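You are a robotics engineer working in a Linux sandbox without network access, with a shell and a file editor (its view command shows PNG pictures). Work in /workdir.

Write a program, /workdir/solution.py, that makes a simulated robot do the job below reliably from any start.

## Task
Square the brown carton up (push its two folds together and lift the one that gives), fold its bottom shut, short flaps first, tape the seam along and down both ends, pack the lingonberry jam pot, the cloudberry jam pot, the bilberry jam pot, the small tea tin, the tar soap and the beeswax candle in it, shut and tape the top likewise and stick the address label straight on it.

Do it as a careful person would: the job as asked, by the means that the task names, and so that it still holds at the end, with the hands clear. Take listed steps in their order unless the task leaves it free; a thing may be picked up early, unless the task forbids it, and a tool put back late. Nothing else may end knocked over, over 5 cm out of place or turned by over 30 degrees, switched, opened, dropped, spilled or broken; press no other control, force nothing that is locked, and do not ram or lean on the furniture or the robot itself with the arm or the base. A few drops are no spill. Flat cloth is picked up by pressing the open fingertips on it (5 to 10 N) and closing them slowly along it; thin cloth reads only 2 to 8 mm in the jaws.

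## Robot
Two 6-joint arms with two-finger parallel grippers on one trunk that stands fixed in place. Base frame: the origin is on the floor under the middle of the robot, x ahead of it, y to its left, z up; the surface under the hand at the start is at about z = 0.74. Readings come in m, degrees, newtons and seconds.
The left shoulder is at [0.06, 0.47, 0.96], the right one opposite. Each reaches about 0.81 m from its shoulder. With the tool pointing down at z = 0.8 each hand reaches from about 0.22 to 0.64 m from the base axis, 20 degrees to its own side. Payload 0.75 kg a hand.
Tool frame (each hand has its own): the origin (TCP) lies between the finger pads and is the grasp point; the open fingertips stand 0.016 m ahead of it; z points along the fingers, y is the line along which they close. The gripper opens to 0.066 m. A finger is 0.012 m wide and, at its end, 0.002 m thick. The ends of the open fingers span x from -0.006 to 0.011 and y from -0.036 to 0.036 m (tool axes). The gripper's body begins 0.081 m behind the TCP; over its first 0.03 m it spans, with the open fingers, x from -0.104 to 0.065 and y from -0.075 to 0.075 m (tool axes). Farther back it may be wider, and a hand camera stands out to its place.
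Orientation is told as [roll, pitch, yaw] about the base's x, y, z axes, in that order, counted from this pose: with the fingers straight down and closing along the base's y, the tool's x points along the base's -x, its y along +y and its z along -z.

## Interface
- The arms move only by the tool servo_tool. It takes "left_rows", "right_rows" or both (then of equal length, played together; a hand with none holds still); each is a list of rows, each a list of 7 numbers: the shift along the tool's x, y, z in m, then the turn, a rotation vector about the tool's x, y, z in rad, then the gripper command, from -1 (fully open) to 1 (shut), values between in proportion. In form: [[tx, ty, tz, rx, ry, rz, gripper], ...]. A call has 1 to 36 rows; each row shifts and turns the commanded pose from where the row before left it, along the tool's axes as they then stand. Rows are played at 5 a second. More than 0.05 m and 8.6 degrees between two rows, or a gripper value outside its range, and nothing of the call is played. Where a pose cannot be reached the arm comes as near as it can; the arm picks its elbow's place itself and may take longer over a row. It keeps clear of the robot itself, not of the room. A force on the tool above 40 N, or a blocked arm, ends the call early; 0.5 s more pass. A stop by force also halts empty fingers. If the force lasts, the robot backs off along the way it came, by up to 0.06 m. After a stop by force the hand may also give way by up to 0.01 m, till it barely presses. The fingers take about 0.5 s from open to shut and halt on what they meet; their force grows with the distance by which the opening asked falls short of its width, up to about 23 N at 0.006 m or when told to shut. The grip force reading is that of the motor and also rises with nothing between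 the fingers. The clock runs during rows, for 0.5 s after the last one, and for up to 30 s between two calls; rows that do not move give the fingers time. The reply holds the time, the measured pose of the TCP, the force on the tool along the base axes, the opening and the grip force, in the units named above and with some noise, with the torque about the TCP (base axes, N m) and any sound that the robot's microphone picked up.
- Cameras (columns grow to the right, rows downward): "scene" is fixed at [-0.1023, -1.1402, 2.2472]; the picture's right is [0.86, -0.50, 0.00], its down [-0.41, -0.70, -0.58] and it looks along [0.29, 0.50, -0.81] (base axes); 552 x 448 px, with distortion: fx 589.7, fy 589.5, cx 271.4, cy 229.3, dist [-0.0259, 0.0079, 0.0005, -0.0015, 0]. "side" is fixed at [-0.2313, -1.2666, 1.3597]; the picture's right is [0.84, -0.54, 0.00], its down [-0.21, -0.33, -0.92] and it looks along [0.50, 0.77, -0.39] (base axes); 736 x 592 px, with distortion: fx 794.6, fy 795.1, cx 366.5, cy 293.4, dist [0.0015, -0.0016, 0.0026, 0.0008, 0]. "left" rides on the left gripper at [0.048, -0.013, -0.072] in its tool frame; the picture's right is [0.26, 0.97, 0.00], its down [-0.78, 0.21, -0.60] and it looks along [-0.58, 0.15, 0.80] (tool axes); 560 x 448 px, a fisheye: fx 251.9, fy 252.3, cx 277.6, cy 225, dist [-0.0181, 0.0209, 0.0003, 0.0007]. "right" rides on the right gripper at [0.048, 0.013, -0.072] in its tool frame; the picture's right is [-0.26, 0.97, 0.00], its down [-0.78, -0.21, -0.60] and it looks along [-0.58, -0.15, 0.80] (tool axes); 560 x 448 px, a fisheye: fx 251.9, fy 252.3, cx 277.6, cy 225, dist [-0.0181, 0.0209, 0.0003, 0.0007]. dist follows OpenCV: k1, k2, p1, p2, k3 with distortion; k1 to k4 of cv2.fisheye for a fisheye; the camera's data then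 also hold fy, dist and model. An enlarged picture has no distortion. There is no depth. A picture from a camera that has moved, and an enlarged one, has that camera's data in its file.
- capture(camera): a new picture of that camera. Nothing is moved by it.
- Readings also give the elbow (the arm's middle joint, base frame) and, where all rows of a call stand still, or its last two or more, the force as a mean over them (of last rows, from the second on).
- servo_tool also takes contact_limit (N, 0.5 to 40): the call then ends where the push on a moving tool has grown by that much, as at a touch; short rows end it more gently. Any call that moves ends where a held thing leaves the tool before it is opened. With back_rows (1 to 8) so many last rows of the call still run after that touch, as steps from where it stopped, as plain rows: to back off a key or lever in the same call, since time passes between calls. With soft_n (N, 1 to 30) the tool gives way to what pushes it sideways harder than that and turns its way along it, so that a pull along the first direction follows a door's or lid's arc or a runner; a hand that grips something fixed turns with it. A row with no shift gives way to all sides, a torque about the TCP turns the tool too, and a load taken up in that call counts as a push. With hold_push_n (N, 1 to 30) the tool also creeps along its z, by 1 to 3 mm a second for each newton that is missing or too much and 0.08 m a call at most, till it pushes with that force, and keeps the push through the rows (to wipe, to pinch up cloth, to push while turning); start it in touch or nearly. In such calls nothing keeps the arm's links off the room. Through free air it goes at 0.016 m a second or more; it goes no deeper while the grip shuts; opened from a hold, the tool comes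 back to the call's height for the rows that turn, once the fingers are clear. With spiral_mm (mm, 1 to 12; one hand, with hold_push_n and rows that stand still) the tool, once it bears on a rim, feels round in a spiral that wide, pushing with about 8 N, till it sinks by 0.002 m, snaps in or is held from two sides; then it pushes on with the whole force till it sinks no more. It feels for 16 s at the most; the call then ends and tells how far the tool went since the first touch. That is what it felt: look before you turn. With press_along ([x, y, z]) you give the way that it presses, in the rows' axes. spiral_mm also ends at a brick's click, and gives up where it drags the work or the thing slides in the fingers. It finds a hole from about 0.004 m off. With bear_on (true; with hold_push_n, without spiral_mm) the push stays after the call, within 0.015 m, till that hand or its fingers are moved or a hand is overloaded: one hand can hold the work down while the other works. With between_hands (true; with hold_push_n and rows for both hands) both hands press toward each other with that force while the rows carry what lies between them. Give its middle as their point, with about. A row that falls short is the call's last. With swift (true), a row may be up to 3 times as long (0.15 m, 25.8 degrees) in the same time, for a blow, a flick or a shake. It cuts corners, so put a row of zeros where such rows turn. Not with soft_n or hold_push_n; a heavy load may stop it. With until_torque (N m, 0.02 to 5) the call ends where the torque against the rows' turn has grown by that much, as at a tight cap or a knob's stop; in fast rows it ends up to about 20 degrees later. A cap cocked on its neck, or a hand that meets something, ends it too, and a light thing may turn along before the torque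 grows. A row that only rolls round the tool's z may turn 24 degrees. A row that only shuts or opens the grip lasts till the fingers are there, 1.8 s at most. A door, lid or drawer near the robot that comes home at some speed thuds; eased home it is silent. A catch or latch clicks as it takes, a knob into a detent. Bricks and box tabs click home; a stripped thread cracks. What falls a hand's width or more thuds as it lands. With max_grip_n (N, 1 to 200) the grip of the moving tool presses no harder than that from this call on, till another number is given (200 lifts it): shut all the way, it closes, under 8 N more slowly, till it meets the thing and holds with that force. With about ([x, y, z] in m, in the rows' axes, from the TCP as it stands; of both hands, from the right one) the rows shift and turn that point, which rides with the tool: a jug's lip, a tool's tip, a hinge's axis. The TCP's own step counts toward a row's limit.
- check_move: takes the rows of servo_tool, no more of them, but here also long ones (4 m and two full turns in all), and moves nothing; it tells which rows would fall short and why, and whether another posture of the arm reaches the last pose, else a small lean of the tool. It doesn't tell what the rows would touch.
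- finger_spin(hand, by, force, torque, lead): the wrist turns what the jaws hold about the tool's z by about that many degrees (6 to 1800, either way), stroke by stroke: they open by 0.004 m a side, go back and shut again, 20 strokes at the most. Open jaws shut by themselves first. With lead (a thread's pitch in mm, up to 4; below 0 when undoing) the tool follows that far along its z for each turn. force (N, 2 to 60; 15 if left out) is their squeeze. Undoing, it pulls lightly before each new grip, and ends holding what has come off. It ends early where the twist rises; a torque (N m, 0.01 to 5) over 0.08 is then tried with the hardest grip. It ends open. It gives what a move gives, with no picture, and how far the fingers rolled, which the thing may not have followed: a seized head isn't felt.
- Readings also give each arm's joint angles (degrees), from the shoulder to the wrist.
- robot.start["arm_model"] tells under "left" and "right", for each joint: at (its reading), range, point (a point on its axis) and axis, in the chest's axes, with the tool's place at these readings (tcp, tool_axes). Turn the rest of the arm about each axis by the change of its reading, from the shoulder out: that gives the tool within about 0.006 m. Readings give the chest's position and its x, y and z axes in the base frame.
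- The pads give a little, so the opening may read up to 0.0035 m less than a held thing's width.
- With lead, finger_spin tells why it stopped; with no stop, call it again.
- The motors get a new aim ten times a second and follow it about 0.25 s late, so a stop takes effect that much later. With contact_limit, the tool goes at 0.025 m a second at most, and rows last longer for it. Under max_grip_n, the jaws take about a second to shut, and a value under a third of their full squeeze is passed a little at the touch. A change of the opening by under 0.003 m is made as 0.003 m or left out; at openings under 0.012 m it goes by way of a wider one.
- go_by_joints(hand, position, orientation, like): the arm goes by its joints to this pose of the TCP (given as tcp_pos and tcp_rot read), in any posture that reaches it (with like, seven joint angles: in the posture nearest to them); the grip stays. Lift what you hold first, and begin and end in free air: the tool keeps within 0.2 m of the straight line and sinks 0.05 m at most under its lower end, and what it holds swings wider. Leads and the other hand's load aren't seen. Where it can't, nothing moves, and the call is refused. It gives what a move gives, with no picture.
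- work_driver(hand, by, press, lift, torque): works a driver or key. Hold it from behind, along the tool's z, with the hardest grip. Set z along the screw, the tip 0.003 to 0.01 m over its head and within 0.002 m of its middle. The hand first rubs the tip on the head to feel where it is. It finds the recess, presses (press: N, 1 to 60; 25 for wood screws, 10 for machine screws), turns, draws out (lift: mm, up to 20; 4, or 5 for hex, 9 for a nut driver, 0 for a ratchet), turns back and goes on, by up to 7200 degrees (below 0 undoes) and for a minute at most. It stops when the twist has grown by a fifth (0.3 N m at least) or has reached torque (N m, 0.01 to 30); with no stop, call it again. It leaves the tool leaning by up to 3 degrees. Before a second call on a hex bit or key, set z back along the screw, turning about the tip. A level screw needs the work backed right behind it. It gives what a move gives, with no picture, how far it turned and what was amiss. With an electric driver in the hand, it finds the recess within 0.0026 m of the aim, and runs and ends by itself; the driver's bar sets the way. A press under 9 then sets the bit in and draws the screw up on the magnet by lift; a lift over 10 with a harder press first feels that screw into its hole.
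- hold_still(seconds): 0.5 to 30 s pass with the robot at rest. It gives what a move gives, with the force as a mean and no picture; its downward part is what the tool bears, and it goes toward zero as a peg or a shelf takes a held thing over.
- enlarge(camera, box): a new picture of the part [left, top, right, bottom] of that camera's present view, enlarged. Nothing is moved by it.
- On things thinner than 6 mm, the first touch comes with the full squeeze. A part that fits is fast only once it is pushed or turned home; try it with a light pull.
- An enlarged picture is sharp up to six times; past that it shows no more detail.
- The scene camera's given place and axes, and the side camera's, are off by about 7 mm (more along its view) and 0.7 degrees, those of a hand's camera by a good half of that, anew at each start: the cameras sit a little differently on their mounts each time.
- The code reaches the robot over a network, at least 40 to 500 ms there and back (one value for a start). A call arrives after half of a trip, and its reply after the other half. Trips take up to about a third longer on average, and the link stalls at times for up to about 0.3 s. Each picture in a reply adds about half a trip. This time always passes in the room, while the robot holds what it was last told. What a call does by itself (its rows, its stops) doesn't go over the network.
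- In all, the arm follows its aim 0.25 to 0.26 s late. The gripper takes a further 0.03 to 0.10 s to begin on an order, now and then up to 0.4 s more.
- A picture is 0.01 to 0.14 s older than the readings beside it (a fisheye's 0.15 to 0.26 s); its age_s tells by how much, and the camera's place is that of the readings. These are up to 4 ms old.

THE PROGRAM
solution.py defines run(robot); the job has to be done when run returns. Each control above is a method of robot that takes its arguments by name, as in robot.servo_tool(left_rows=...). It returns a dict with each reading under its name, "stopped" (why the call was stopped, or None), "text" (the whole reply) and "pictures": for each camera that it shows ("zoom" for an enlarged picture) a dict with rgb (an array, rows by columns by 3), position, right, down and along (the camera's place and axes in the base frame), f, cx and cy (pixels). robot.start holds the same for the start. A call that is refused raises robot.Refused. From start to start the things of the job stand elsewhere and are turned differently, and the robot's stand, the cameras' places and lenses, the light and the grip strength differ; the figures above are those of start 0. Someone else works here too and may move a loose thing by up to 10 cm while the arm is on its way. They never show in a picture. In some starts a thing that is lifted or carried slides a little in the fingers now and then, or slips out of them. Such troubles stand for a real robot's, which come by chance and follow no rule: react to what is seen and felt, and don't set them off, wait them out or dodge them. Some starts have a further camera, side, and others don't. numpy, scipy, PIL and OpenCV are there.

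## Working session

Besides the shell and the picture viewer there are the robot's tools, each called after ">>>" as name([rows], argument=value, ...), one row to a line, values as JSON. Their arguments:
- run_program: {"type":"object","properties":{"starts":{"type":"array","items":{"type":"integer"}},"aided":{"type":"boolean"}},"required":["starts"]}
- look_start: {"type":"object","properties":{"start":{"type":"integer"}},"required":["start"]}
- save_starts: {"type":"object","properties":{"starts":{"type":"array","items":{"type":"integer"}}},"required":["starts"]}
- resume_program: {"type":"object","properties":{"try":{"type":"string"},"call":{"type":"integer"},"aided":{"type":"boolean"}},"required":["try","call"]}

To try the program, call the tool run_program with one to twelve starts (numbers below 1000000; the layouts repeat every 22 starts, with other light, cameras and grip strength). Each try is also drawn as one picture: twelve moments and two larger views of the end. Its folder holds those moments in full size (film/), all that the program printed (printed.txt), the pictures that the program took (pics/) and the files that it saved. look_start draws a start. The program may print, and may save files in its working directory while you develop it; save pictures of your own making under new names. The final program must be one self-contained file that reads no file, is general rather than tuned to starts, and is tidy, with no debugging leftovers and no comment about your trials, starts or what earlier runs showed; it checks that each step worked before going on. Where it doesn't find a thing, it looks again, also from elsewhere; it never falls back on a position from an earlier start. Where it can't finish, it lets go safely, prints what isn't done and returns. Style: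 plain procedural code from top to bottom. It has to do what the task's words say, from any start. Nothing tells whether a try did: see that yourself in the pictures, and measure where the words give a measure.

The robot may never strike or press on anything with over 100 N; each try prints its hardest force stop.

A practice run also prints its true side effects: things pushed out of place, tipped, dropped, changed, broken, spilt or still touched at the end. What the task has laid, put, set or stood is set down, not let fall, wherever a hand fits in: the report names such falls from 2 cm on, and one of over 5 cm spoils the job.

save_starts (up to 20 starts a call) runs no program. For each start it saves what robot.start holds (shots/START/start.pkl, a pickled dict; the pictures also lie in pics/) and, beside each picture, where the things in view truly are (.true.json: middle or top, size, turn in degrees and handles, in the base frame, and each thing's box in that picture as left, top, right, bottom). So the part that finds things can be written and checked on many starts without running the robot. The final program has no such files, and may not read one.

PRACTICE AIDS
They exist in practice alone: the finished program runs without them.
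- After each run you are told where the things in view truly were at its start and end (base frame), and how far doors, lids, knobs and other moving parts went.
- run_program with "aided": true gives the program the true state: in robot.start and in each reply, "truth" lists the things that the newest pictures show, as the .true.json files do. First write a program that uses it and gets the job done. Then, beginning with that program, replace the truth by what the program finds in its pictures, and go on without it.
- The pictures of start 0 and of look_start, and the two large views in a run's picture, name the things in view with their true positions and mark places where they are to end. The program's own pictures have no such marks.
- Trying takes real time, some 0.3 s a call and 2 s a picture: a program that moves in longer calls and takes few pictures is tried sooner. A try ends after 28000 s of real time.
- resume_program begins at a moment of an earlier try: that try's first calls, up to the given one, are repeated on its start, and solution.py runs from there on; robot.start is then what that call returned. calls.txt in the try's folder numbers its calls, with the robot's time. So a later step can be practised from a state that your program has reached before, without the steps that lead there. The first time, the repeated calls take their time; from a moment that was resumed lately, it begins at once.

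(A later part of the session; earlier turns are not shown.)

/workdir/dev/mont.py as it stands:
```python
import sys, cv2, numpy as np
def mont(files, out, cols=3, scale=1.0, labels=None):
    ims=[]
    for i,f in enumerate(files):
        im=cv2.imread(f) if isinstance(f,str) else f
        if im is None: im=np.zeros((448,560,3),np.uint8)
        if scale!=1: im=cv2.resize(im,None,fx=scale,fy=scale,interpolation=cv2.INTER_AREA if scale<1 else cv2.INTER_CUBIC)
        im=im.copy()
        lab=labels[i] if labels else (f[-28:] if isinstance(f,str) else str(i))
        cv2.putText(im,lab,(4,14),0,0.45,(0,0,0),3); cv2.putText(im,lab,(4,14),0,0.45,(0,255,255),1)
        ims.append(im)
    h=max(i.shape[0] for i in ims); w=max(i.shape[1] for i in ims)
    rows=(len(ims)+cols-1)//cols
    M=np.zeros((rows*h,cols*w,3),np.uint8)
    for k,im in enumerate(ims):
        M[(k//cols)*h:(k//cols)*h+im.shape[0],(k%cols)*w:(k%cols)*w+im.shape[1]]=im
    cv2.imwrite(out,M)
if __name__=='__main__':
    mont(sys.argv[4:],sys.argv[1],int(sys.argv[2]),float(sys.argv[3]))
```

>>> run_program(starts=[104,105,106,107,108,109,110,111,112,113], aided=true)

```text
start 104: the program ran to its end; ended at 1373 s after 757 calls; force stops 1, the hardest at 40 N; side effects: none; picture: runs/114_start104/film.png
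truly, at the start (base frame, m): lingonberry jam pot middle [0.635, -0.071, 0.771], turned -163.0 degrees; brown carton inside top [0.464, -0.285, 0.818], turned -82.0 degrees; cloudberry jam pot middle [0.554, 0.18, 0.771], turned -22.0 degrees; bilberry jam pot middle [0.41, 0.236, 0.771], turned 92.0 degrees; small tea tin middle [0.388, -0.095, 0.774], turned -105.0 degrees; tar soap middle [0.426, 0.106, 0.753], turned 177.0 degrees; beeswax candle middle [0.508, 0.078, 0.769], turned 49.0 degrees; address label middle [0.626, 0.045, 0.815], turned -81.0 degrees; brown carton left bottom flap middle [0.42, -0.26, 0.748], turned to 0.0 degrees (shut 90.0, open 0.0); brown carton front bottom flap middle [0.42, -0.291, 0.742], turned to 0.0 degrees (shut 90.0, open 0.0); brown carton left wall middle [0.501, -0.249, 0.748], turned to 2.0 degrees (shut 90.0, open 0.0); brown carton left top flap middle [0.583, -0.238, 0.748], turned to 0.0 degrees (shut 90.0, open 0.0); label feeder middle [0.652, 0.049, 0.777], turned -81.0 degrees; brown carton back bottom flap middle [0.441, -0.439, 0.751], turned to 0.0 degrees (shut 90.0, open 0.0); brown carton front top flap middle [0.591, -0.267, 0.742], turned to 0.0 degrees (shut 90.0, open 0.0); brown carton back wall middle [0.526, -0.427, 0.751], turned to 178.0 degrees (shut 90.0, open 0.0)
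truly, at the end (base frame, m): brown carton middle [0.41, -0.023, 0.79], turned -8.0 degrees; lingonberry jam pot middle [0.463, -0.14, 0.779], turned 75.0 degrees; brown carton inside top [0.399, -0.099, 0.748], turned -8.0 degrees; cloudberry jam pot middle [0.326, -0.124, 0.779], turned 164.0 degrees; bilberry jam pot middle [0.471, -0.076, 0.779], turned -170.0 degrees; small tea tin middle [0.33, -0.062, 0.781], turned 72.0 degrees; tar soap middle [0.404, -0.067, 0.756], turned -99.0 degrees; beeswax candle middle [0.396, -0.131, 0.772], turned 162.0 degrees; address label middle [0.403, -0.095, 0.84], turned -96.0 degrees; brown carton back wall middle [0.395, -0.176, 0.79], turned to 92.6 degrees (shut 90.0, open 0.0); brown carton back top flap middle [0.4, -0.138, 0.838], turned to 90.3 degrees (shut 90.0, open 0.0); red tape gun middle [0.575, -0.656, 0.769], turned 7.0 degrees; brown carton right top flap middle [0.47, -0.111, 0.834], turned to 90.0 degrees (shut 90.0, open 0.0); brown carton front top flap middle [0.404, -0.061, 0.838], turned to 90.2 degrees (shut 90.0, open 0.0); brown carton left top flap middle [0.334, -0.089, 0.834], turned to 90.0 degrees (shut 90.0, open 0.0)
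truly, parts that move: brown carton left bottom flap turns from 90 (shut) to 0 (open) degrees: 0 at the start, 0 to 107.4 on the way, 89.7 at the end; brown carton front bottom flap turns from 90 (shut) to 0 (open) degrees: 0 at the start, -2.6 to 90.3 on the way, 90 at the end; brown carton left wall turns from 90 (shut) to 0 (open) degrees: 2 at the start, 2 to 98.4 on the way, 87.4 at the end; brown carton left top flap turns from 90 (shut) to 0 (open) degrees: 0 at the start, 0 to 107.2 on the way, 90 at the end; brown carton back bottom flap turns from 90 (shut) to 0 (open) degrees: 0 at the start, -4.3 to 90.3 on the way, 90 at the end; brown carton front top flap turns from 90 (shut) to 0 (open) degrees: 0 at the start, -7.6 to 90.3 on the way, 90.2 at the end; brown carton back wall turns from 90 (shut) to 0 (open) degrees: 178 at the start, 49.2 to 178 on the way, 92.6 at the end; brown carton right bottom flap turns from 90 (shut) to 0 (open) degrees: -0 at the start, -0 to 110.3 on the way, 89.7 at the end

start 105: the program ran to its end; ended at 1662 s after 864 calls; force stops 0; side effects: none; picture: runs/114_start105/film.png
truly, at the start (base frame, m): lingonberry jam pot middle [0.369, -0.001, 0.771], turned 155.0 degrees; brown carton inside top [0.367, -0.228, 0.818], turned -103.0 degrees; cloudberry jam pot middle [0.551, -0.059, 0.771], turned 153.0 degrees; bilberry jam pot middle [0.425, 0.15, 0.771], turned 55.0 degrees; small tea tin middle [0.273, 0.005, 0.774], turned -134.0 degrees; tar soap middle [0.459, 0.043, 0.753], turned 137.0 degrees; beeswax candle middle [0.427, 0.239, 0.769], turned -97.0 degrees; address label middle [0.565, 0.067, 0.815], turned -75.0 degrees; brown carton left bottom flap middle [0.334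, -0.189, 0.748], turned to 0.0 degrees (shut 90.0, open 0.0); brown carton left wall middle [0.414, -0.208, 0.748], turned to 2.0 degrees (shut 90.0, open 0.0); brown carton front bottom flap middle [0.323, -0.218, 0.742], turned to 0.0 degrees (shut 90.0, open 0.0); brown carton left top flap middle [0.495, -0.227, 0.748], turned to 0.0 degrees (shut 90.0, open 0.0); brown carton front top flap middle [0.492, -0.257, 0.742], turned to 0.0 degrees (shut 90.0, open 0.0); brown carton back bottom flap middle [0.289, -0.364, 0.751], turned to 0.0 degrees (shut 90.0, open 0.0); brown carton back wall middle [0.373, -0.383, 0.751], turned to 178.0 degrees (shut 90.0, open 0.0); brown carton right bottom flap middle [0.286, -0.394, 0.744], turned to -0.0 degrees (shut 90.0, open 0.0)
truly, at the end (base frame, m): brown carton middle [0.376, -0.032, 0.79], turned -5.0 degrees; lingonberry jam pot middle [0.421, -0.143, 0.771], turned 176.0 degrees; brown carton inside top [0.37, -0.109, 0.748], turned -5.0 degrees; cloudberry jam pot middle [0.299, -0.133, 0.779], turned 149.0 degrees; bilberry jam pot middle [0.442, -0.085, 0.779], turned 76.0 degrees; small tea tin middle [0.296, -0.072, 0.781], turned -1.0 degrees; tar soap middle [0.371, -0.081, 0.756], turned 86.0 degrees; beeswax candle middle [0.369, -0.148, 0.772], turned 123.0 degrees; address label middle [0.374, -0.109, 0.84], turned -92.0 degrees; red tape gun middle [0.496, -0.649, 0.769], turned -2.0 degrees; brown carton back top flap middle [0.373, -0.148, 0.838], turned to 90.3 degrees (shut 90.0, open 0.0); brown carton back wall middle [0.37, -0.186, 0.79], turned to 92.5 degrees (shut 90.0, open 0.0); brown carton right top flap middle [0.441, -0.116, 0.834], turned to 90.0 degrees (shut 90.0, open 0.0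); brown carton left top flap middle [0.305, -0.102, 0.834], turned to 90.0 degrees (shut 90.0, open 0.0); label feeder middle [0.59, 0.074, 0.777], turned -75.0 degrees; brown carton front top flap middle [0.373, -0.07, 0.838], turned to 90.2 degrees (shut 90.0, open 0.0)
truly, parts that move: brown carton left bottom flap turns from 90 (shut) to 0 (open) degrees: 0 at the start, 0 to 102.5 on the way, 89.7 at the end; brown carton left wall turns from 90 (shut) to 0 (open) degrees: 2 at the start, 2 to 100.1 on the way, 87.5 at the end; brown carton front bottom flap turns from 90 (shut) to 0 (open) degrees: 0 at the start, -1.1 to 90.3 on the way, 90 at the end; brown carton left top flap turns from 90 (shut) to 0 (open) degrees: 0 at the start, 0 to 108.2 on the way, 90 at the end; brown carton front top flap turns from 90 (shut) to 0 (open) degrees: 0 at the start, -8.9 to 90.3 on the way, 90.2 at the end; brown carton back bottom flap turns from 90 (shut) to 0 (open) degrees: 0 at the start, -5.4 to 90.3 on the way, 90 at the end; brown carton back wall turns from 90 (shut) to 0 (open) degrees: 178 at the start, 45 to 178 on the way, 92.5 at the end; brown carton right bottom flap turns from 90 (shut) to 0 (open) degrees: -0 at the start, -0 to 107.3 on the way, 89.7 at the end

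start 106: the program ran to its end; ended at 1647 s after 854 calls; force stops 1, the hardest at 40 N; side effects: none; picture: runs/114_start106/film.png
truly, at the start (base frame, m): lingonberry jam pot middle [0.42, 0.288, 0.771], turned 4.0 degrees; brown carton inside top [0.458, -0.125, 0.818], turned -90.0 degrees; cloudberry jam pot middle [0.563, 0.017, 0.771], turned -25.0 degrees; bilberry jam pot middle [0.456, 0.163, 0.771], turned 16.0 degrees; small tea tin middle [0.453, 0.034, 0.774], turned 106.0 degrees; tar soap middle [0.547, 0.107, 0.753], turned 64.0 degrees; beeswax candle middle [0.331, 0.109, 0.769], turned 136.0 degrees; address label middle [0.655, 0.13, 0.815], turned -90.0 degrees; brown carton left bottom flap middle [0.418, -0.095, 0.748], turned to 0.0 degrees (shut 90.0, open 0.0); brown carton front bottom flap middle [0.414, -0.125, 0.742], turned to 0.0 degrees (shut 90.0, open 0.0); brown carton back bottom flap middle [0.414, -0.275, 0.751], turned to 0.0 degrees (shut 90.0, open 0.0); brown carton left wall middle [0.5, -0.095, 0.748], turned to 2.0 degrees (shut 90.0, open 0.0); brown carton right bottom flap middle [0.417, -0.305, 0.744], turned to -0.0 degrees (shut 90.0, open 0.0); brown carton back wall middle [0.5, -0.275, 0.751], turned to 178.0 degrees (shut 90.0, open 0.0); brown carton right wall middle [0.5, -0.305, 0.744], turned to 2.0 degrees (shut 90.0, open 0.0); label feeder middle [0.681, 0.13, 0.777], turned -90.0 degrees
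truly, at the end (base frame, m): brown carton middle [0.411, -0.024, 0.79], turned -7.0 degrees; lingonberry jam pot middle [0.467, -0.147, 0.779], turned 157.0 degrees; brown carton inside top [0.401, -0.1, 0.748], turned -7.0 degrees; cloudberry jam pot middle [0.328, -0.126, 0.779], turned -132.0 degrees; bilberry jam pot middle [0.471, -0.073, 0.779], turned 64.0 degrees; small tea tin middle [0.331, -0.057, 0.781], turned -126.0 degrees; tar soap middle [0.403, -0.067, 0.756], turned 82.0 degrees; beeswax candle middle [0.398, -0.133, 0.772], turned 131.0 degrees; address label middle [0.411, -0.101, 0.84], turned -98.0 degrees; red tape gun middle [0.536, -0.549, 0.769], turned 20.0 degrees; brown carton back wall middle [0.398, -0.177, 0.79], turned to 92.5 degrees (shut 90.0, open 0.0); brown carton back top flap middle [0.403, -0.14, 0.838], turned to 90.3 degrees (shut 90.0, open 0.0); brown carton right top flap middle [0.472, -0.111, 0.834], turned to 90.0 degrees (shut 90.0, open 0.0); brown carton left top flap middle [0.336, -0.091, 0.834], turned to 90.0 degrees (shut 90.0, open 0.0); brown carton front top flap middle [0.406, -0.062, 0.838], turned to 90.2 degrees (shut 90.0, open 0.0)
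truly, parts that move: brown carton left bottom flap turns from 90 (shut) to 0 (open) degrees: 0 at the start, 0 to 104.1 on the way, 89.7 at the end; brown carton front bottom flap turns from 90 (shut) to 0 (open) degrees: 0 at the start, -2 to 90.3 on the way, 90 at the end; brown carton back bottom flap turns from 90 (shut) to 0 (open) degrees: 0 at the start, -7.9 to 90.3 on the way, 90 at the end; brown carton left wall turns from 90 (shut) to 0 (open) degrees: 2 at the start, 2 to 97.9 on the way, 87.5 at the end; brown carton right bottom flap turns from 90 (shut) to 0 (open) degrees: -0 at the start, -0.1 to 109.1 on the way, 89.7 at the end; brown carton back wall turns from 90 (shut) to 0 (open) degrees: 178 at the start, 46.7 to 178 on the way, 92.5 at the end; brown carton right wall turns from 90 (shut) to 0 (open) degrees: 2 at the start, 2 to 133.3 on the way, 87.5 at the end; brown carton right top flap turns from 90 (shut) to 0 (open) degrees: -0 at the start, -0 to 103.2 on the way, 90 at the end

start 107: the program ran to its end; ended at 1463 s after 732 calls; force stops 0; side effects: none; picture: runs/114_start107/film.png
truly, at the start (base frame, m): lingonberry jam pot middle [0.477, -0.13, 0.771], turned -88.0 degrees; brown carton inside top [0.489, -0.308, 0.818], turned -105.0 degrees; cloudberry jam pot middle [0.302, 0.094, 0.771], turned -23.0 degrees; bilberry jam pot middle [0.36, -0.067, 0.771], turned -125.0 degrees; small tea tin middle [0.446, 0.027, 0.774], turned 123.0 degrees; tar soap middle [0.271, -0.003, 0.753], turned 175.0 degrees; beeswax candle middle [0.581, 0.095, 0.769], turned 163.0 degrees; address label middle [0.573, -0.021, 0.815], turned -95.0 degrees; label feeder middle [0.599, -0.023, 0.777],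 turned -95.0 degrees; brown carton back bottom flap middle [0.407, -0.441, 0.751], turned to 0.0 degrees (shut 90.0, open 0.0); brown carton front bottom flap middle [0.446, -0.296, 0.742], turned to 0.0 degrees (shut 90.0, open 0.0); brown carton left bottom flap middle [0.458, -0.268, 0.748], turned to 0.0 degrees (shut 90.0, open 0.0); brown carton back wall middle [0.49, -0.464, 0.751], turned to 178.0 degrees (shut 90.0, open 0.0); brown carton right bottom flap middle [0.403, -0.471, 0.744], turned to -0.0 degrees (shut 90.0, open 0.0); brown carton left wall middle [0.537, -0.29, 0.748], turned to 2.0 degrees (shut 90.0, open 0.0); brown carton right wall middle [0.482, -0.493, 0.744], turned to 2.0 degrees (shut 90.0, open 0.0)
truly, at the end (base frame, m): brown carton middle [0.386, -0.034, 0.79], turned -7.0 degrees; lingonberry jam pot middle [0.438, -0.15, 0.779], turned 114.0 degrees; brown carton inside top [0.376, -0.11, 0.748], turned -7.0 degrees; cloudberry jam pot middle [0.303, -0.134, 0.779], turned 44.0 degrees; bilberry jam pot middle [0.446, -0.086, 0.779], turned -57.0 degrees; small tea tin middle [0.303, -0.065, 0.781], turned -48.0 degrees; tar soap middle [0.376, -0.078, 0.756], turned -97.0 degrees; beeswax candle middle [0.37, -0.148, 0.772], turned 3.0 degrees; address label middle [0.38, -0.109, 0.84], turned -96.0 degrees; brown carton back top flap middle [0.378, -0.149, 0.838], turned to 90.3 degrees (shut 90.0, open 0.0); brown carton back wall middle [0.373, -0.187, 0.79], turned to 92.5 degrees (shut 90.0, open 0.0); red tape gun middle [0.48, -0.725, 0.769], turned 15.0 degrees; brown carton right top flap middle [0.447, -0.121, 0.834], turned to 90.0 degrees (shut 90.0, open 0.0); brown carton left top flap middle [0.311, -0.1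, 0.834], turned to 90.0 degrees (shut 90.0, open 0.0); brown carton front top flap middle [0.381, -0.072, 0.838], turned to 90.2 degrees (shut 90.0, open 0.0); brown carton back bottom flap middle [0.378, -0.149, 0.742], turned to 90.0 degrees (shut 90.0, open 0.0)
truly, parts that move: brown carton back bottom flap turns from 90 (shut) to 0 (open) degrees: 0 at the start, -5.2 to 90.3 on the way, 90 at the end; brown carton front bottom flap turns from 90 (shut) to 0 (open) degrees: 0 at the start, -0.2 to 90.3 on the way, 90 at the end; brown carton left bottom flap turns from 90 (shut) to 0 (open) degrees: 0 at the start, 0 to 105.5 on the way, 89.7 at the end; brown carton back wall turns from 90 (shut) to 0 (open) degrees: 178 at the start, 45 to 178 on the way, 92.5 at the end; brown carton right bottom flap turns from 90 (shut) to 0 (open) degrees: -0 at the start, -0 to 110.9 on the way, 89.7 at the end; brown carton left wall turns from 90 (shut) to 0 (open) degrees: 2 at the start, 2 to 101.8 on the way, 87.5 at the end; brown carton right wall turns from 90 (shut) to 0 (open) degrees: 2 at the start, 2 to 135 on the way, 87.5 at the end; brown carton back top flap turns from 90 (shut) to 0 (open) degrees: 0 at the start, -6.4 to 90.3 on the way, 90.3 at the end

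start 108: the program ran to its end; ended at 1396 s after 779 calls; force stops 0; side effects: none; picture: runs/114_start108/film.png
truly, at the start (base frame, m): brown carton middle [0.413, -0.228, 0.742], turned -119.0 degrees; lingonberry jam pot middle [0.332, 0.113, 0.771], turned 7.0 degrees; brown carton inside top [0.377, -0.208, 0.818], turned -119.0 degrees; cloudberry jam pot middle [0.425, 0.058, 0.771], turned -114.0 degrees; bilberry jam pot middle [0.546, 0.125, 0.771], turned 156.0 degrees; small tea tin middle [0.304, 0.026, 0.774], turned -72.0 degrees; tar soap middle [0.426, 0.152, 0.753], turned 68.0 degrees; beeswax candle middle [0.438, -0.053, 0.769], turned -155.0 degrees; address label middle [0.558, -0.015, 0.815], turned -73.0 degrees; brown carton left bottom flap middle [0.356, -0.162, 0.748], turned to 0.0 degrees (shut 90.0, open 0.0); brown carton front bottom flap middle [0.338, -0.186, 0.742], turned to 0.0 degrees (shut 90.0, open 0.0); brown carton left wall middle [0.428, -0.202, 0.748], turned to 2.0 degrees (shut 90.0, open 0.0); brown carton left top flap middle [0.5, -0.242, 0.748], turned to 0.0 degrees (shut 90.0, open 0.0); brown carton back bottom flap middle [0.265, -0.317, 0.751], turned to 0.0 degrees (shut 90.0, open 0.0); brown carton front top flap middle [0.489, -0.27, 0.742], turned to 0.0 degrees (shut 90.0, open 0.0); brown carton back wall middle [0.34, -0.359, 0.751], turned to 178.0 degrees (shut 90.0, open 0.0)
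truly, at the end (base frame, m): brown carton middle [0.294, -0.197, 0.79], turned 1.0 degrees; lingonberry jam pot middle [0.339, -0.31, 0.779], turned -123.0 degrees; brown carton inside top [0.295, -0.274, 0.748], turned 1.0 degrees; cloudberry jam pot middle [0.221, -0.309, 0.779], turned 115.0 degrees; bilberry jam pot middle [0.346, -0.244, 0.779], turned -162.0 degrees; small tea tin middle [0.218, -0.243, 0.781], turned 124.0 degrees; tar soap middle [0.287, -0.242, 0.756], turned 93.0 degrees; beeswax candle middle [0.291, -0.309, 0.772], turned -48.0 degrees; address label middle [0.294, -0.259, 0.84], turned -91.0 degrees; brown carton back top flap middle [0.301, -0.312, 0.838], turned to 90.3 degrees (shut 90.0, open 0.0); brown carton right top flap middle [0.366, -0.274, 0.834], turned to 90.0 degrees (shut 90.0, open 0.0); brown carton back wall middle [0.302, -0.35, 0.79], turned to 92.5 degrees (shut 90.0, open 0.0); brown carton left top flap middle [0.229, -0.273, 0.834], turned to 90.0 degrees (shut 90.0, open 0.0); brown carton front top flap middle [0.294, -0.235, 0.838], turned to 90.2 degrees (shut 90.0, open 0.0); brown carton right wall middle [0.405, -0.273, 0.79], turned to 87.5 degrees (shut 90.0, open 0.0); brown carton back bottom flap middle [0.301, -0.312, 0.742], turned to 90.0 degrees (shut 90.0, open 0.0)
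truly, parts that move: brown carton left bottom flap turns from 90 (shut) to 0 (open) degrees: 0 at the start, 0 to 103.6 on the way, 89.7 at the end; brown carton front bottom flap turns from 90 (shut) to 0 (open) degrees: 0 at the start, -0.9 to 90.3 on the way, 90 at the end; brown carton left wall turns from 90 (shut) to 0 (open) degrees: 2 at the start, 2 to 101 on the way, 87.5 at the end; brown carton left top flap turns from 90 (shut) to 0 (open) degrees: 0 at the start, 0 to 108.2 on the way, 90 at the end; brown carton back bottom flap turns from 90 (shut) to 0 (open) degrees: 0 at the start, -7.4 to 90.3 on the way, 90 at the end; brown carton front top flap turns from 90 (shut) to 0 (open) degrees: 0 at the start, -8.3 to 90.3 on the way, 90.2 at the end; brown carton back wall turns from 90 (shut) to 0 (open) degrees: 178 at the start, 45 to 178 on the way, 92.5 at the end; brown carton right top flap turns from 90 (shut) to 0 (open) degrees: -0 at the start, -0 to 101.4 on the way, 90 at the end

start 109: the program ran to its end; ended at 676 s after 370 calls; force stops 0; side effects: none; picture: runs/114_start109/film.png
truly, at the start (base frame, m): brown carton middle [0.453, -0.323, 0.742], turned -95.0 degrees; lingonberry jam pot middle [0.545, -0.153, 0.771], turned -154.0 degrees; brown carton inside top [0.411, -0.319, 0.818], turned -95.0 degrees; cloudberry jam pot middle [0.313, -0.023, 0.771], turned 111.0 degrees; bilberry jam pot middle [0.513, 0.088, 0.771], turned -77.0 degrees; small tea tin middle [0.339, 0.143, 0.774], turned 101.0 degrees; tar soap middle [0.44, -0.042, 0.753], turned 4.0 degrees; beeswax candle middle [0.473, -0.118, 0.769], turned 84.0 degrees; address label middle [0.588, -0.028, 0.815], turned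 -88.0 degrees; brown carton left bottom flap middle [0.374, -0.286, 0.748], turned to 0.0 degrees (shut 90.0, open 0.0); brown carton front bottom flap middle [0.367, -0.315, 0.742], turned to 0.0 degrees (shut 90.0, open 0.0); brown carton left wall middle [0.456, -0.293, 0.748], turned to 2.0 degrees (shut 90.0, open 0.0); brown carton back bottom flap middle [0.354, -0.465, 0.751], turned to 0.0 degrees (shut 90.0, open 0.0); brown carton left top flap middle [0.538, -0.3, 0.748], turned to 0.0 degrees (shut 90.0, open 0.0); brown carton back wall middle [0.44, -0.472, 0.751], turned to 178.0 degrees (shut 90.0, open 0.0); brown carton front top flap middle [0.539, -0.33, 0.742], turned to 0.0 degrees (shut 90.0, open 0.0)
truly, at the end (base frame, m): brown carton middle [0.325, -0.044, 0.864], turned -180.0 degrees; lingonberry jam pot middle [0.303, -0.955, 0.771], turned 146.0 degrees; brown carton inside top [0.325, -0.121, 0.906], turned -180.0 degrees; cloudberry jam pot middle [0.456, -0.812, 0.771], turned 126.0 degrees; bilberry jam pot middle [0.54, 0.128, 0.771], turned -62.0 degrees; small tea tin middle [0.349, -0.8, 0.774], turned 86.0 degrees; tar soap middle [0.393, -0.889, 0.753], turned 23.0 degrees; beeswax candle middle [0.584, 0.219, 0.769], turned 70.0 degrees; address label middle [0.588, -0.028, 0.815], turned -88.0 degrees; brown carton back wall middle [0.319, -0.198, 0.864], turned to 92.6 degrees (shut 90.0, open 0.0); brown carton back bottom flap middle [0.319, -0.16, 0.912], turned to 90.2 degrees (shut 90.0, open 0.0); brown carton left bottom flap middle [0.391, -0.119, 0.908], turned to 89.9 degrees (shut 90.0, open 0.0); brown carton right bottom flap middle [0.253, -0.123, 0.908], turned to 89.9 degrees (shut 90.0, open 0.0);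 brown carton back top flap middle [0.319, -0.197, 0.778], turned to 1.5 degrees (shut 90.0, open 0.0); brown carton left wall middle [0.429, -0.121, 0.864], turned to 87.4 degrees (shut 90.0, open 0.0); red tape gun middle [0.506, -0.702, 0.769], turned -2.0 degrees
truly, parts that move: brown carton left bottom flap turns from 90 (shut) to 0 (open) degrees: 0 at the start, 0 to 107 on the way, 89.9 at the end; brown carton front bottom flap turns from 90 (shut) to 0 (open) degrees: 0 at the start, -0.6 to 90.3 on the way, 90.1 at the end; brown carton left wall turns from 90 (shut) to 0 (open) degrees: 2 at the start, 2 to 102.3 on the way, 87.4 at the end; brown carton back bottom flap turns from 90 (shut) to 0 (open) degrees: 0 at the start, -6.4 to 90.3 on the way, 90.2 at the end; brown carton left top flap turns from 90 (shut) to 0 (open) degrees: 0 at the start, 0 to 0.1 on the way, 0.1 at the end; brown carton back wall turns from 90 (shut) to 0 (open) degrees: 178 at the start, 45 to 178 on the way, 92.6 at the end; brown carton front top flap turns from 90 (shut) to 0 (open) degrees: 0 at the start, -3.8 to 1.2 on the way, -0.1 at the end; brown carton right bottom flap turns from 90 (shut) to 0 (open) degrees: -0 at the start, -0 to 111.5 on the way, 89.9 at the end
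GAVE UP tape_seam the tape does not hold the flaps down

start 110: the program ran to its end; ended at 1642 s after 842 calls; force stops 1, the hardest at 40 N; side effects: none; picture: runs/114_start110/film.png
truly, at the start (base frame, m): brown carton middle [0.508, -0.404, 0.742], turned -84.0 degrees; lingonberry jam pot middle [0.489, -0.037, 0.771], turned 61.0 degrees; brown carton inside top [0.466, -0.408, 0.818], turned -84.0 degrees; cloudberry jam pot middle [0.441, 0.077, 0.771], turned 95.0 degrees; bilberry jam pot middle [0.554, -0.177, 0.771], turned 4.0 degrees; small tea tin middle [0.429, -0.203, 0.774], turned 118.0 degrees; tar soap middle [0.326, 0.108, 0.753], turned 143.0 degrees; beeswax candle middle [0.387, -0.046, 0.769], turned 60.0 degrees; address label middle [0.599, -0.046, 0.815], turned -94.0 degrees; brown carton left bottom flap middle [0.423, -0.383, 0.748], turned to 0.0 degrees (shut 90.0, open 0.0); brown carton front bottom flap middle [0.422, -0.413, 0.742], turned to 0.0 degrees (shut 90.0, open 0.0); brown carton left wall middle [0.505, -0.374, 0.748], turned to 2.0 degrees (shut 90.0, open 0.0); brown carton back bottom flap middle [0.437, -0.562, 0.751], turned to 0.0 degrees (shut 90.0, open 0.0); brown carton right bottom flap middle [0.444, -0.592, 0.744], turned to -0.0 degrees (shut 90.0, open 0.0); brown carton back wall middle [0.523, -0.553, 0.751], turned to 178.0 degrees (shut 90.0, open 0.0); brown carton left top flap middle [0.587, -0.366, 0.748], turned to 0.0 degrees (shut 90.0, open 0.0)
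truly, at the end (base frame, m): brown carton middle [0.37, -0.184, 0.79], turned 0.0 degrees; lingonberry jam pot middle [0.441, -0.296, 0.779], turned 26.0 degrees; brown carton inside top [0.37, -0.26, 0.748], turned 0.0 degrees; cloudberry jam pot middle [0.306, -0.292, 0.779], turned -44.0 degrees; bilberry jam pot middle [0.446, -0.229, 0.779], turned -162.0 degrees; small tea tin middle [0.298, -0.231, 0.781], turned -43.0 degrees; tar soap middle [0.375, -0.228, 0.756], turned 90.0 degrees; beeswax candle middle [0.372, -0.291, 0.772], turned 128.0 degrees; address label middle [0.554, -0.041, 0.811], turned -102.0 degrees; brown carton back top flap middle [0.377, -0.299, 0.838], turned to 90.3 degrees (shut 90.0, open 0.0); brown carton back wall middle [0.377, -0.337, 0.79], turned to 92.5 degrees (shut 90.0, open 0.0); brown carton left top flap middle [0.305, -0.259, 0.834], turned to 90.0 degrees (shut 90.0, open 0.0); brown carton right top flap middle [0.442, -0.261, 0.834], turned to 90.0 degrees (shut 90.0, open 0.0); brown carton front top flap middle [0.37, -0.222, 0.838], turned to 90.2 degrees (shut 90.0, open 0.0); brown carton left wall middle [0.267, -0.261, 0.79], turned to 87.5 degrees (shut 90.0, open 0.0); brown carton back bottom flap middle [0.377, -0.299, 0.742], turned to 90.0 degrees (shut 90.0, open 0.0)
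truly, parts that move: brown carton left bottom flap turns from 90 (shut) to 0 (open) degrees: 0 at the start, 0 to 107.9 on the way, 89.7 at the end; brown carton front bottom flap turns from 90 (shut) to 0 (open) degrees: 0 at the start, -1.8 to 90.3 on the way, 90 at the end; brown carton left wall turns from 90 (shut) to 0 (open) degrees: 2 at the start, 2 to 133.9 on the way, 87.5 at the end; brown carton back bottom flap turns from 90 (shut) to 0 (open) degrees: 0 at the start, -4.7 to 90.3 on the way, 90 at the end; brown carton right bottom flap turns from 90 (shut) to 0 (open) degrees: -0 at the start, -0.1 to 110.5 on the way, 89.7 at the end; brown carton back wall turns from 90 (shut) to 0 (open) degrees: 178 at the start, 46.1 to 178 on the way, 92.5 at the end; brown carton left top flap turns from 90 (shut) to 0 (open) degrees: 0 at the start, 0 to 107 on the way, 90 at the end; brown carton back top flap turns from 90 (shut) to 0 (open) degrees: 0 at the start, -6.8 to 90.3 on the way, 90.3 at the end
GAVE UP stick_label the label does not come off its feeder

start 111: the program ran to its end; ended at 1739 s after 924 calls; force stops 0; side effects: none; picture: runs/114_start111/film.png
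truly, at the start (base frame, m): brown carton middle [0.45, -0.275, 0.742], turned -90.0 degrees; lingonberry jam pot middle [0.496, -0.118, 0.771], turned -60.0 degrees; brown carton inside top [0.408, -0.275, 0.818], turned -90.0 degrees; cloudberry jam pot middle [0.36, 0.163, 0.771], turned -85.0 degrees; bilberry jam pot middle [0.488, 0.052, 0.771], turned -6.0 degrees; small tea tin middle [0.408, -0.104, 0.774], turned 112.0 degrees; tar soap middle [0.363, 0.079, 0.753], turned 65.0 degrees; beeswax candle middle [0.442, -0.015, 0.769], turned 81.0 degrees; address label middle [0.605, -0.02, 0.815], turned -90.0 degrees; brown carton back wall middle [0.45, -0.425, 0.751], turned to 178.0 degrees (shut 90.0, open 0.0); brown carton back bottom flap middle [0.364, -0.425, 0.751], turned to 0.0 degrees (shut 90.0, open 0.0); brown carton left wall middle [0.45, -0.245, 0.748], turned to 2.0 degrees (shut 90.0, open 0.0); brown carton left bottom flap middle [0.368, -0.245, 0.748], turned to 0.0 degrees (shut 90.0, open 0.0); brown carton front bottom flap middle [0.364, -0.275, 0.742], turned to 0.0 degrees (shut 90.0, open 0.0); brown carton right bottom flap middle [0.368, -0.455, 0.744], turned to -0.0 degrees (shut 90.0, open 0.0); brown carton right wall middle [0.45, -0.455, 0.744], turned to 2.0 degrees (shut 90.0, open 0.0)
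truly, at the end (base frame, m): brown carton middle [0.371, -0.185, 0.79], turned 1.0 degrees; lingonberry jam pot middle [0.431, -0.296, 0.779], turned -176.0 degrees; brown carton inside top [0.372, -0.262, 0.748], turned 1.0 degrees; cloudberry jam pot middle [0.298, -0.299, 0.779], turned 146.0 degrees; bilberry jam pot middle [0.436, -0.234, 0.779], turned -112.0 degrees; small tea tin middle [0.293, -0.229, 0.781], turned -78.0 degrees; tar soap middle [0.366, -0.23, 0.756], turned -89.0 degrees; beeswax candle middle [0.367, -0.297, 0.772], turned -42.0 degrees; address label middle [0.368, -0.255, 0.84], turned -89.0 degrees; brown carton back top flap middle [0.379, -0.3, 0.838], turned to 90.3 degrees (shut 90.0, open 0.0); brown carton back wall middle [0.38, -0.339, 0.79], turned to 92.5 degrees (shut 90.0, open 0.0); brown carton left top flap middle [0.307, -0.261, 0.834], turned to 89.9 degrees (shut 90.0, open 0.0); brown carton right top flap middle [0.444, -0.262, 0.834], turned to 89.9 degrees (shut 90.0, open 0.0); brown carton front top flap middle [0.372, -0.223, 0.838], turned to 90.2 degrees (shut 90.0, open 0.0); brown carton left wall middle [0.269, -0.264, 0.79], turned to 87.5 degrees (shut 90.0, open 0.0); brown carton back bottom flap middle [0.379, -0.3, 0.742], turned to 90.0 degrees (shut 90.0, open 0.0)
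truly, parts that move: brown carton back wall turns from 90 (shut) to 0 (open) degrees: 178 at the start, 45 to 178 on the way, 92.5 at the end; brown carton back bottom flap turns from 90 (shut) to 0 (open) degrees: 0 at the start, -8.3 to 90.3 on the way, 90 at the end; brown carton left wall turns from 90 (shut) to 0 (open) degrees: 2 at the start, 2 to 101.6 on the way, 87.5 at the end; brown carton left bottom flap turns from 90 (shut) to 0 (open) degrees: 0 at the start, -0.2 to 106.3 on the way, 89.7 at the end; brown carton front bottom flap turns from 90 (shut) to 0 (open) degrees: 0 at the start, -0.6 to 90.3 on the way, 90 at the end; brown carton right bottom flap turns from 90 (shut) to 0 (open) degrees: -0 at the start, -0 to 111.8 on the way, 89.7 at the end; brown carton right wall turns from 90 (shut) to 0 (open) degrees: 2 at the start, 2 to 135 on the way, 87.5 at the end; brown carton back top flap turns from 90 (shut) to 0 (open) degrees: 0 at the start, -9.7 to 90.3 on the way, 90.3 at the end

start 112: the program ran to its end; ended at 1561 s after 816 calls; force stops 1, the hardest at 40 N; side effects: none; picture: runs/114_start112/film.png
truly, at the start (base frame, m): brown carton middle [0.341, -0.328, 0.742], turned -5.0 degrees; lingonberry jam pot middle [0.535, -0.13, 0.771], turned -99.0 degrees; brown carton inside top [0.337, -0.37, 0.818], turned -5.0 degrees; cloudberry jam pot middle [0.344, -0.113, 0.771], turned -146.0 degrees; bilberry jam pot middle [0.382, -0.026, 0.771], turned -110.0 degrees; small tea tin middle [0.3, 0.042, 0.774], turned 50.0 degrees; tar soap middle [0.398, 0.157, 0.753], turned 53.0 degrees; beeswax candle middle [0.415, 0.076, 0.769], turned -7.0 degrees; address label middle [0.51, -0.022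, 0.815], turned -89.0 degrees; label feeder middle [0.536, -0.021, 0.777], turned -89.0 degrees; brown carton back bottom flap middle [0.483, -0.426, 0.751], turned to 0.0 degrees (shut 90.0, open 0.0); brown carton back wall middle [0.49, -0.34, 0.751], turned to 178.0 degrees (shut 90.0, open 0.0); brown carton front bottom flap middle [0.334, -0.414, 0.742], turned to 0.0 degrees (shut 90.0, open 0.0); brown carton right bottom flap middle [0.513, -0.425, 0.744], turned to -0.0 degrees (shut 90.0, open 0.0); brown carton left bottom flap middle [0.304, -0.408, 0.748], turned to 0.0 degrees (shut 90.0, open 0.0); brown carton left top flap middle [0.317, -0.243, 0.748], turned to 0.0 degrees (shut 90.0, open 0.0)
truly, at the end (base frame, m): brown carton middle [0.357, -0.192, 0.79], turned -2.0 degrees; lingonberry jam pot middle [0.422, -0.303, 0.779], turned 122.0 degrees; brown carton inside top [0.355, -0.268, 0.748], turned -2.0 degrees; cloudberry jam pot middle [0.283, -0.298, 0.779], turned -90.0 degrees; bilberry jam pot middle [0.426, -0.239, 0.779], turned -64.0 degrees; small tea tin middle [0.283, -0.23, 0.781], turned -132.0 degrees; tar soap middle [0.358, -0.231, 0.756], turned 88.0 degrees; beeswax candle middle [0.356, -0.308, 0.772], turned -150.0 degrees; address label middle [0.35, -0.265, 0.84], turned -92.0 degrees; brown carton back top flap middle [0.36, -0.307, 0.838], turned to 90.3 degrees (shut 90.0, open 0.0); brown carton back wall middle [0.359, -0.345, 0.79], turned to 92.5 degrees (shut 90.0, open 0.0); brown carton right top flap middle [0.427, -0.272, 0.834], turned to 90.0 degrees (shut 90.0, open 0.0); brown carton left top flap middle [0.29, -0.265, 0.834], turned to 90.0 degrees (shut 90.0, open 0.0); brown carton front top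 flap middle [0.356, -0.23, 0.838], turned to 90.3 degrees (shut 90.0, open 0.0); red tape gun middle [0.424, -0.622, 0.769], turned 19.0 degrees; brown carton left wall middle [0.251, -0.266, 0.79], turned to 87.5 degrees (shut 90.0, open 0.0)
truly, parts that move: brown carton back bottom flap turns from 90 (shut) to 0 (open) degrees: 0 at the start, -7.6 to 90.3 on the way, 90 at the end; brown carton back wall turns from 90 (shut) to 0 (open) degrees: 178 at the start, 45.1 to 178 on the way, 92.5 at the end; brown carton front bottom flap turns from 90 (shut) to 0 (open) degrees: 0 at the start, -2.3 to 90.3 on the way, 90 at the end; brown carton right bottom flap turns from 90 (shut) to 0 (open) degrees: -0 at the start, -0.1 to 111 on the way, 89.7 at the end; brown carton left bottom flap turns from 90 (shut) to 0 (open) degrees: 0 at the start, 0 to 107.3 on the way, 89.7 at the end; brown carton left top flap turns from 90 (shut) to 0 (open) degrees: 0 at the start, 0 to 107.2 on the way, 90 at the end; brown carton front top flap turns from 90 (shut) to 0 (open) degrees: 0 at the start, -7.6 to 90.3 on the way, 90.3 at the end; brown carton left wall turns from 90 (shut) to 0 (open) degrees: 2 at the start, 2 to 97.6 on the way, 87.5 at the end

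start 113: the program ran to its end; ended at 544 s after 272 calls; force stops 0; side effects: none; picture: runs/114_start113/film.png
truly, at the start (base frame, m): brown carton middle [0.45, -0.275, 0.742], turned -90.0 degrees; lingonberry jam pot middle [0.488, 0.156, 0.771], turned -55.0 degrees; brown carton inside top [0.408, -0.275, 0.818], turned -90.0 degrees; cloudberry jam pot middle [0.369, -0.004, 0.771], turned 160.0 degrees; bilberry jam pot middle [0.458, -0.093, 0.771], turned 82.0 degrees; small tea tin middle [0.301, -0.117, 0.774], turned 110.0 degrees; tar soap middle [0.607, -0.183, 0.753], turned 92.0 degrees; beeswax candle middle [0.289, 0.017, 0.769], turned -17.0 degrees; address label middle [0.605, -0.02, 0.815], turned -90.0 degrees; brown carton back wall middle [0.45, -0.425, 0.751], turned to 178.0 degrees (shut 90.0, open 0.0); brown carton back bottom flap middle [0.363, -0.425, 0.751], turned to 0.0 degrees (shut 90.0, open 0.0); brown carton right wall middle [0.45, -0.455, 0.744], turned to 2.0 degrees (shut 90.0, open 0.0); brown carton back top flap middle [0.536, -0.425, 0.751], turned to 0.0 degrees (shut 90.0, open 0.0); brown carton right bottom flap middle [0.367, -0.455, 0.744], turned to -0.0 degrees (shut 90.0, open 0.0); brown carton right top flap middle [0.532, -0.455, 0.744], turned to -0.0 degrees (shut 90.0, open 0.0); label feeder middle [0.631, -0.02, 0.777], turned -90.0 degrees
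truly, at the end (base frame, m): brown carton middle [0.316, -0.036, 0.864], turned -179.0 degrees; lingonberry jam pot middle [0.535, 0.154, 0.771], turned -40.0 degrees; brown carton inside top [0.317, -0.113, 0.906], turned -179.0 degrees; cloudberry jam pot middle [0.351, -0.828, 0.771], turned 176.0 degrees; bilberry jam pot middle [0.433, -0.906, 0.771], turned 52.0 degrees; small tea tin middle [0.535, -0.787, 0.774], turned 125.0 degrees; tar soap middle [0.607, -0.183, 0.753], turned 92.0 degrees; beeswax candle middle [0.456, -0.807, 0.769], turned -77.0 degrees; address label middle [0.605, -0.02, 0.815], turned -90.0 degrees; brown carton back bottom flap middle [0.312, -0.16, 0.935], turned to 52.9 degrees (shut 90.0, open 0.0); brown carton back wall middle [0.313, -0.19, 0.864], turned to 92.3 degrees (shut 90.0, open 0.0); red tape gun middle [0.474, -0.686, 0.769], turned 10.0 degrees; brown carton left bottom flap middle [0.383, -0.111, 0.909], turned to 88.7 degrees (shut 90.0, open 0.0); brown carton back top flap middle [0.313, -0.19, 0.778], turned to -0.2 degrees (shut 90.0, open 0.0); brown carton right bottom flap middle [0.246, -0.116, 0.909], turned to 88.7 degrees (shut 90.0, open 0.0); brown carton front bottom flap middle [0.317, -0.067, 0.935], turned to 52.9 degrees (shut 90.0, open 0.0)
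truly, parts that move: brown carton back wall turns from 90 (shut) to 0 (open) degrees: 178 at the start, 45 to 178 on the way, 92.3 at the end; brown carton back bottom flap turns from 90 (shut) to 0 (open) degrees: 0 at the start, -4.7 to 90.3 on the way, 52.9 at the end; brown carton right wall turns from 90 (shut) to 0 (open) degrees: 2 at the start, 2 to 135 on the way, 87.7 at the end; brown carton back top flap turns from 90 (shut) to 0 (open) degrees: 0 at the start, -3.8 to 3.8 on the way, -0.2 at the end; brown carton right bottom flap turns from 90 (shut) to 0 (open) degrees: -0 at the start, -0 to 112.4 on the way, 88.7 at the end; brown carton right top flap turns from 90 (shut) to 0 (open) degrees: -0 at the start, -0.3 to -0 on the way, -0.1 at the end; brown carton left bottom flap turns from 90 (shut) to 0 (open) degrees: 0 at the start, 0 to 109.6 on the way, 88.7 at the end; brown carton front bottom flap turns from 90 (shut) to 0 (open) degrees: 0 at the start, -2.2 to 90.3 on the way, 52.9 at the end
GAVE UP shut_flaps the box is not seen to stand
```

```bash
cd /workdir; grep -h "handle" runs/114_*/log.txt | awk '{printf "%.2f ",$2}'; echo; bash dev/lg.sh 114_start109 '==== *tape_seam' | tail -14 | cut -c1-170; echo; bash dev/lg.sh 114_start113 '==== *shut_flaps' | tail -32 | cut -c1-170; sed -n '/^def find_box/,$p' src/b_zfind.py
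```

```text
0.32 0.32 0.27 0.27 0.27 0.27 0.27 0.27 0.33 0.33 0.36 0.36 0.31 0.29 0.29 0.29 0.30 0.33 0.30 0.31 0.33 
[360] t658 put_gun_back:1981 r p [.446 -.703 .779] e [-3 2 8] [0 -1 0] F [-2 1 3] gap 22
[361] t661 put_gun_back:1982 r p [.445 -.704 .778] e [-3 1 7] [0 0 0] F [0 0 1] gap 66
[362] t662 lift_off:1420 r p [.446 -.702 .916] e [-2 3 -5] [1 1 0] F [2 0 -7] gap 66
 detour left (0.06, 0)
[363] t664 travel:304 l p [.304 -.011 1.112] e [4 -4 4] [0 0 0] F [0 -1 -4] gap 0
[364] t665 travel:306 l p [.304 -.011 1.112] e [4 -3 5] [0 0 0] F [2 -2 -5] gap 66
[365] t668 T look_at:905 l p [.169 .034 1.077] e [0 0 -16] [2 1 1] F [0 1 -5] gap 66
[367] t671 T look_at:905 r p [.196 -.233 1.117] e [1 1 -4] [-1 0 0] F [3 6 4] gap 66
[369] t673 T park:1124 l p [.362 .319 1.053] e [2 -1 -7] [1 1 0] F [7 -3 1] gap 66
 box [.295 -.118 -.988 88.405 54.216 83.913 63.444 84.803] .55
 ERR find_box -27,+3,-1.0 tilt 90 f84/90 n85/90 l63/90 r54/90 at [.295 -.118] -1 cpu 2
GAVE UP the tape does not hold the flaps down
[370] t676 T park:1124 r p [.358 -.47 1.055] e [-2 0 -5] [0 1 0] F [-7 0 -5] gap 66
==== end 370 t676 06:05:21

 ERR find_box -16,-10,-.2 tilt 90 f87/88 n74/84 l55/45 r7/-2 at [.294 -.127] 1 cpu 4
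[247] t493 press_left_flap:1812 l p [.364 -.068 .978] e [0 1 -1] [0 0 0] F [2 -1 4] gap 0
[248] t496 press_left_flap:1814 l p [.364 -.083 .922] e [1 1 9] [-1 0 0] F [-4 6 10] gap 0
 detour right (0.06, 0)
[249] t497 travel:304 r p [.198 -.237 1.212] e [1 2 -6] [-1 0 0] F [-2 -3 -8] gap 66
[250] t498 travel:306 r p [.198 -.238 1.212] e [1 1 -6] [-1 0 0] F [-1 -1 -5] gap 0
[251] t501 T fold_long_flaps:1855 r p [.306 -.234 1.057] e [-2 1 -1] [0 0 1] F [2 0 4] gap 0
[252] t503 fold_long_flaps:1856 r p [.308 -.197 1.01] e [1 -2 -3] [-1 0 0] F [2 0 4] gap 0
[253] t508 fold_long_flaps:1858 r p [.304 -.117 .921] e [-2 0 -1] [1 1 0] F [-1 -1 1] gap 0
[254] t510 press_down:247 r p [.307 -.115 .921] e [0 2 -1] [1 0 0] F [-2 -1 7] gap 0
[255] t513 fold_long_flaps:1861 l p [.23 -.131 .932] e [0 4 -5] [1 0 0] F [0 10 2] gap 0
[256] t515 hold_lid:1748 l p [.231 -.134 .919] e [0 2 4] [-1 0 0] F [-2 8 6] gap 0
[257] t517 press_down:247 l p [.232 -.14 .918] e [1 -4 3] [-3 -1 0] F [-1 5 16] gap 0
[258] t519 let_up:255 r p [.303 -.117 .963] e [-3 0 -17] [-1 1 0] F [-1 -1 -5] gap 0
[259] t521 fold_long_flaps:1864 r p [.307 -.214 1.042] e [0 3 2] [1 0 0] F [1 2 -5] gap 0
 detour right (0.06, 0)
[261] t522 travel:304 r p [.308 -.215 1.101] e [0 2 0] [1 0 0] F [0 1 -5] gap 0
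[262] t524 travel:306 r p [.308 -.215 1.103] e [0 2 2] [1 0 0] F [3 2 -3] gap 66
[263] t526 T look_at:905 r p [.176 -.25 1.112] e [0 -1 -9] [-1 1 -1] F [2 0 -6] gap 66
 box [.284 -.12 2.363 88.166 89.822 90.728 89.725 93.99] .34
[266] t531 T look_at:905 r p [.28 -.298 1.113] e [-2 -1 -7] [-1 1 0] F [-5 -1 -6] gap 66
 box [.29 -.122 2.573 86.048 90.381 89.845 90.717 89.924] .48
 ERR find_box +1,-7,-.2 tilt 90 f90/90 n90/90 l90/90 r90/90 at [.294 -.127] 1 cpu 4
GAVE UP the box is not seen to stand
[268] t536 let_go:2425 l p [.221 -.144 .916] e [-10 -9 -1] [-3 -3 -2] F [-2 -2 15] gap 66
 LOW EASE -3 left lift_off:1420
[269] t538 lift_off:1420 l p [.228 -.135 .987] e [-2 0 -50] [1 1 0] F [1 -3 -4] gap 66
 detour left (0.06, 0)
[270] t540 travel:304 l p [.229 -.136 1.043] e [-2 0 -54] [2 1 0] F [0 -1 -4] gap 66
[271] t542 T park:1124 l p [.362 .318 1.052] e [2 -2 -8] [0 1 0] F [8 -4 2] gap 66
[272] t544 T park:1124 r p [.357 -.468 1.055] e [-3 2 -5] [0 1 0] F [-6 0 -4] gap 66
==== end 272 t544 06:02:02
def find_box(hands=HANDS, radius=0.12, **flaps):
    """Look at the box and its upper flaps, which should now have these angles. A busy hand looks from where it is."""
    S['flaps'].update(flaps)
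    (c, az), views = S['box'], []
    middle = c + (S['crease'] + FLAP * (S['flaps']['right'] < 45)) / 2 * Z
    for aside in (45, 85):
        views += [look_at(hand, middle, az + side * aside, pitch, 0.34) if hand in hands else look(hand)
                  for hand, side, pitch in zip(HANDS, (-1, 1), (52, 60))]
        if 'left' in hands:
            park('left')
        state, support = read_box(views, radius)
        log('   box', state, round(support, 2))
        if support > 0.55:
            S['box'], S['flaps'] = place_of(state), dict(zip(FLAPS, state[4:]))
            return
    raise GiveUp('the box is not seen to stand')
```

```bash
cd /workdir && sed -n '/^def read_box/,/^def find_box/p' src/b_zfind.py; sed -n '/^def box_faces/,/^def search/p' src/b_see.py | head -120; grep "ERR find_box" runs/114_start109/log.txt runs/114_start113/log.txt | cut -c1-140
```

```text
def read_box(views, radius):
    shut = min(S['flaps'].values()) >= 90
    state = locate(views, 'box', S['box'], radius, 15, [90, *(S['flaps'][k] for k in FLAPS)])[0]
    for _ in range(2):
        for k in (0, 2) if shut else (0, 2, 1, 3):
            state = scan_angle(views, 'box', state, 4 + k, [*range(30, 61, 6), 90] if shut else range(-18, 103, 6))
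        state, support = fit(views, {'box': state}, (3, 2, 1.5))['box']
    return state, support


def find_box(hands=HANDS, radius=0.12, **flaps):
runs/114_start109/log.txt:  ERR find_box -1,+1,+0.6 tilt 90 f1/0 n5/1 l1/0 r3/-1 at [ 0.371 -0.109] -4 cpu 3
runs/114_start109/log.txt:  ERR find_box -5,+1,-0.6 tilt 90 f54/53 n7/1 l-1/0 r4/-1 at [ 0.318 -0.109] -2 cpu 4
runs/114_start109/log.txt:  ERR find_box +1,+1,+0.3 tilt 90 f57/53 n61/55 l-1/0 r3/-1 at [ 0.318 -0.108] 2 cpu 3
runs/114_start109/log.txt:  ERR find_box +1,-0,+0.1 tilt 90 f93/88 n71/81 l30/31 r2/-1 at [ 0.319 -0.113] 2 cpu 4
runs/114_start109/log.txt:  ERR find_box -13,-8,+1.1 tilt 90 f85/88 n80/84 l63/42 r6/-1 at [ 0.307 -0.126] 1 cpu 4
runs/114_start109/log.txt:  ERR find_box +0,+4,-0.3 tilt 90 f92/90 n92/90 l92/90 r90/90 at [ 0.316 -0.115] -0 cpu 2
runs/114_start109/log.txt:  ERR find_box -27,+3,-1.0 tilt 90 f84/90 n85/90 l63/90 r54/90 at [ 0.295 -0.118] -1 cpu 2
runs/114_start113/log.txt:  ERR find_box -3,+0,-0.0 tilt 90 f1/0 n6/1 l1/0 r4/-0 at [ 0.37 -0.11] -5 cpu 4
runs/114_start113/log.txt:  ERR find_box -3,+1,-0.5 tilt 90 f55/54 n7/1 l0/0 r4/-0 at [ 0.311 -0.11 ] -0 cpu 3
runs/114_start113/log.txt:  ERR find_box +0,+2,+0.3 tilt 90 f57/54 n58/55 l-1/0 r4/-0 at [ 0.312 -0.108] 3 cpu 4
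runs/114_start113/log.txt:  ERR find_box +2,+0,+0.1 tilt 90 f92/88 n57/81 l31/31 r2/-2 at [ 0.311 -0.113] 3 cpu 4
runs/114_start113/log.txt:  ERR find_box -16,-10,-0.2 tilt 90 f87/88 n74/84 l55/45 r7/-2 at [ 0.294 -0.127] 1 cpu 4
runs/114_start113/log.txt:  ERR find_box +1,-7,-0.2 tilt 90 f90/90 n90/90 l90/90 r90/90 at [ 0.294 -0.127] 1 cpu 4
```

```bash
cd /workdir && ls runs/114_start109/p36*.png runs/114_start113/p2[4-6]*.png; python3 dev/mont.py /tmp/m.png 3 0.72 runs/114_start109/p36*.png runs/114_start113/p26*.png
```

```text
runs/114_start109/p366_tape_seam_left.png
runs/114_start109/p368_tape_seam_right.png
runs/114_start113/p241_shut_flaps_right.png
runs/114_start113/p244_shut_flaps_left.png
runs/114_start113/p246_shut_flaps_right.png
runs/114_start113/p260_shut_flaps_left.png
runs/114_start113/p264_shut_flaps_right.png
runs/114_start113/p265_shut_flaps_left.png
runs/114_start113/p267_shut_flaps_right.png
```

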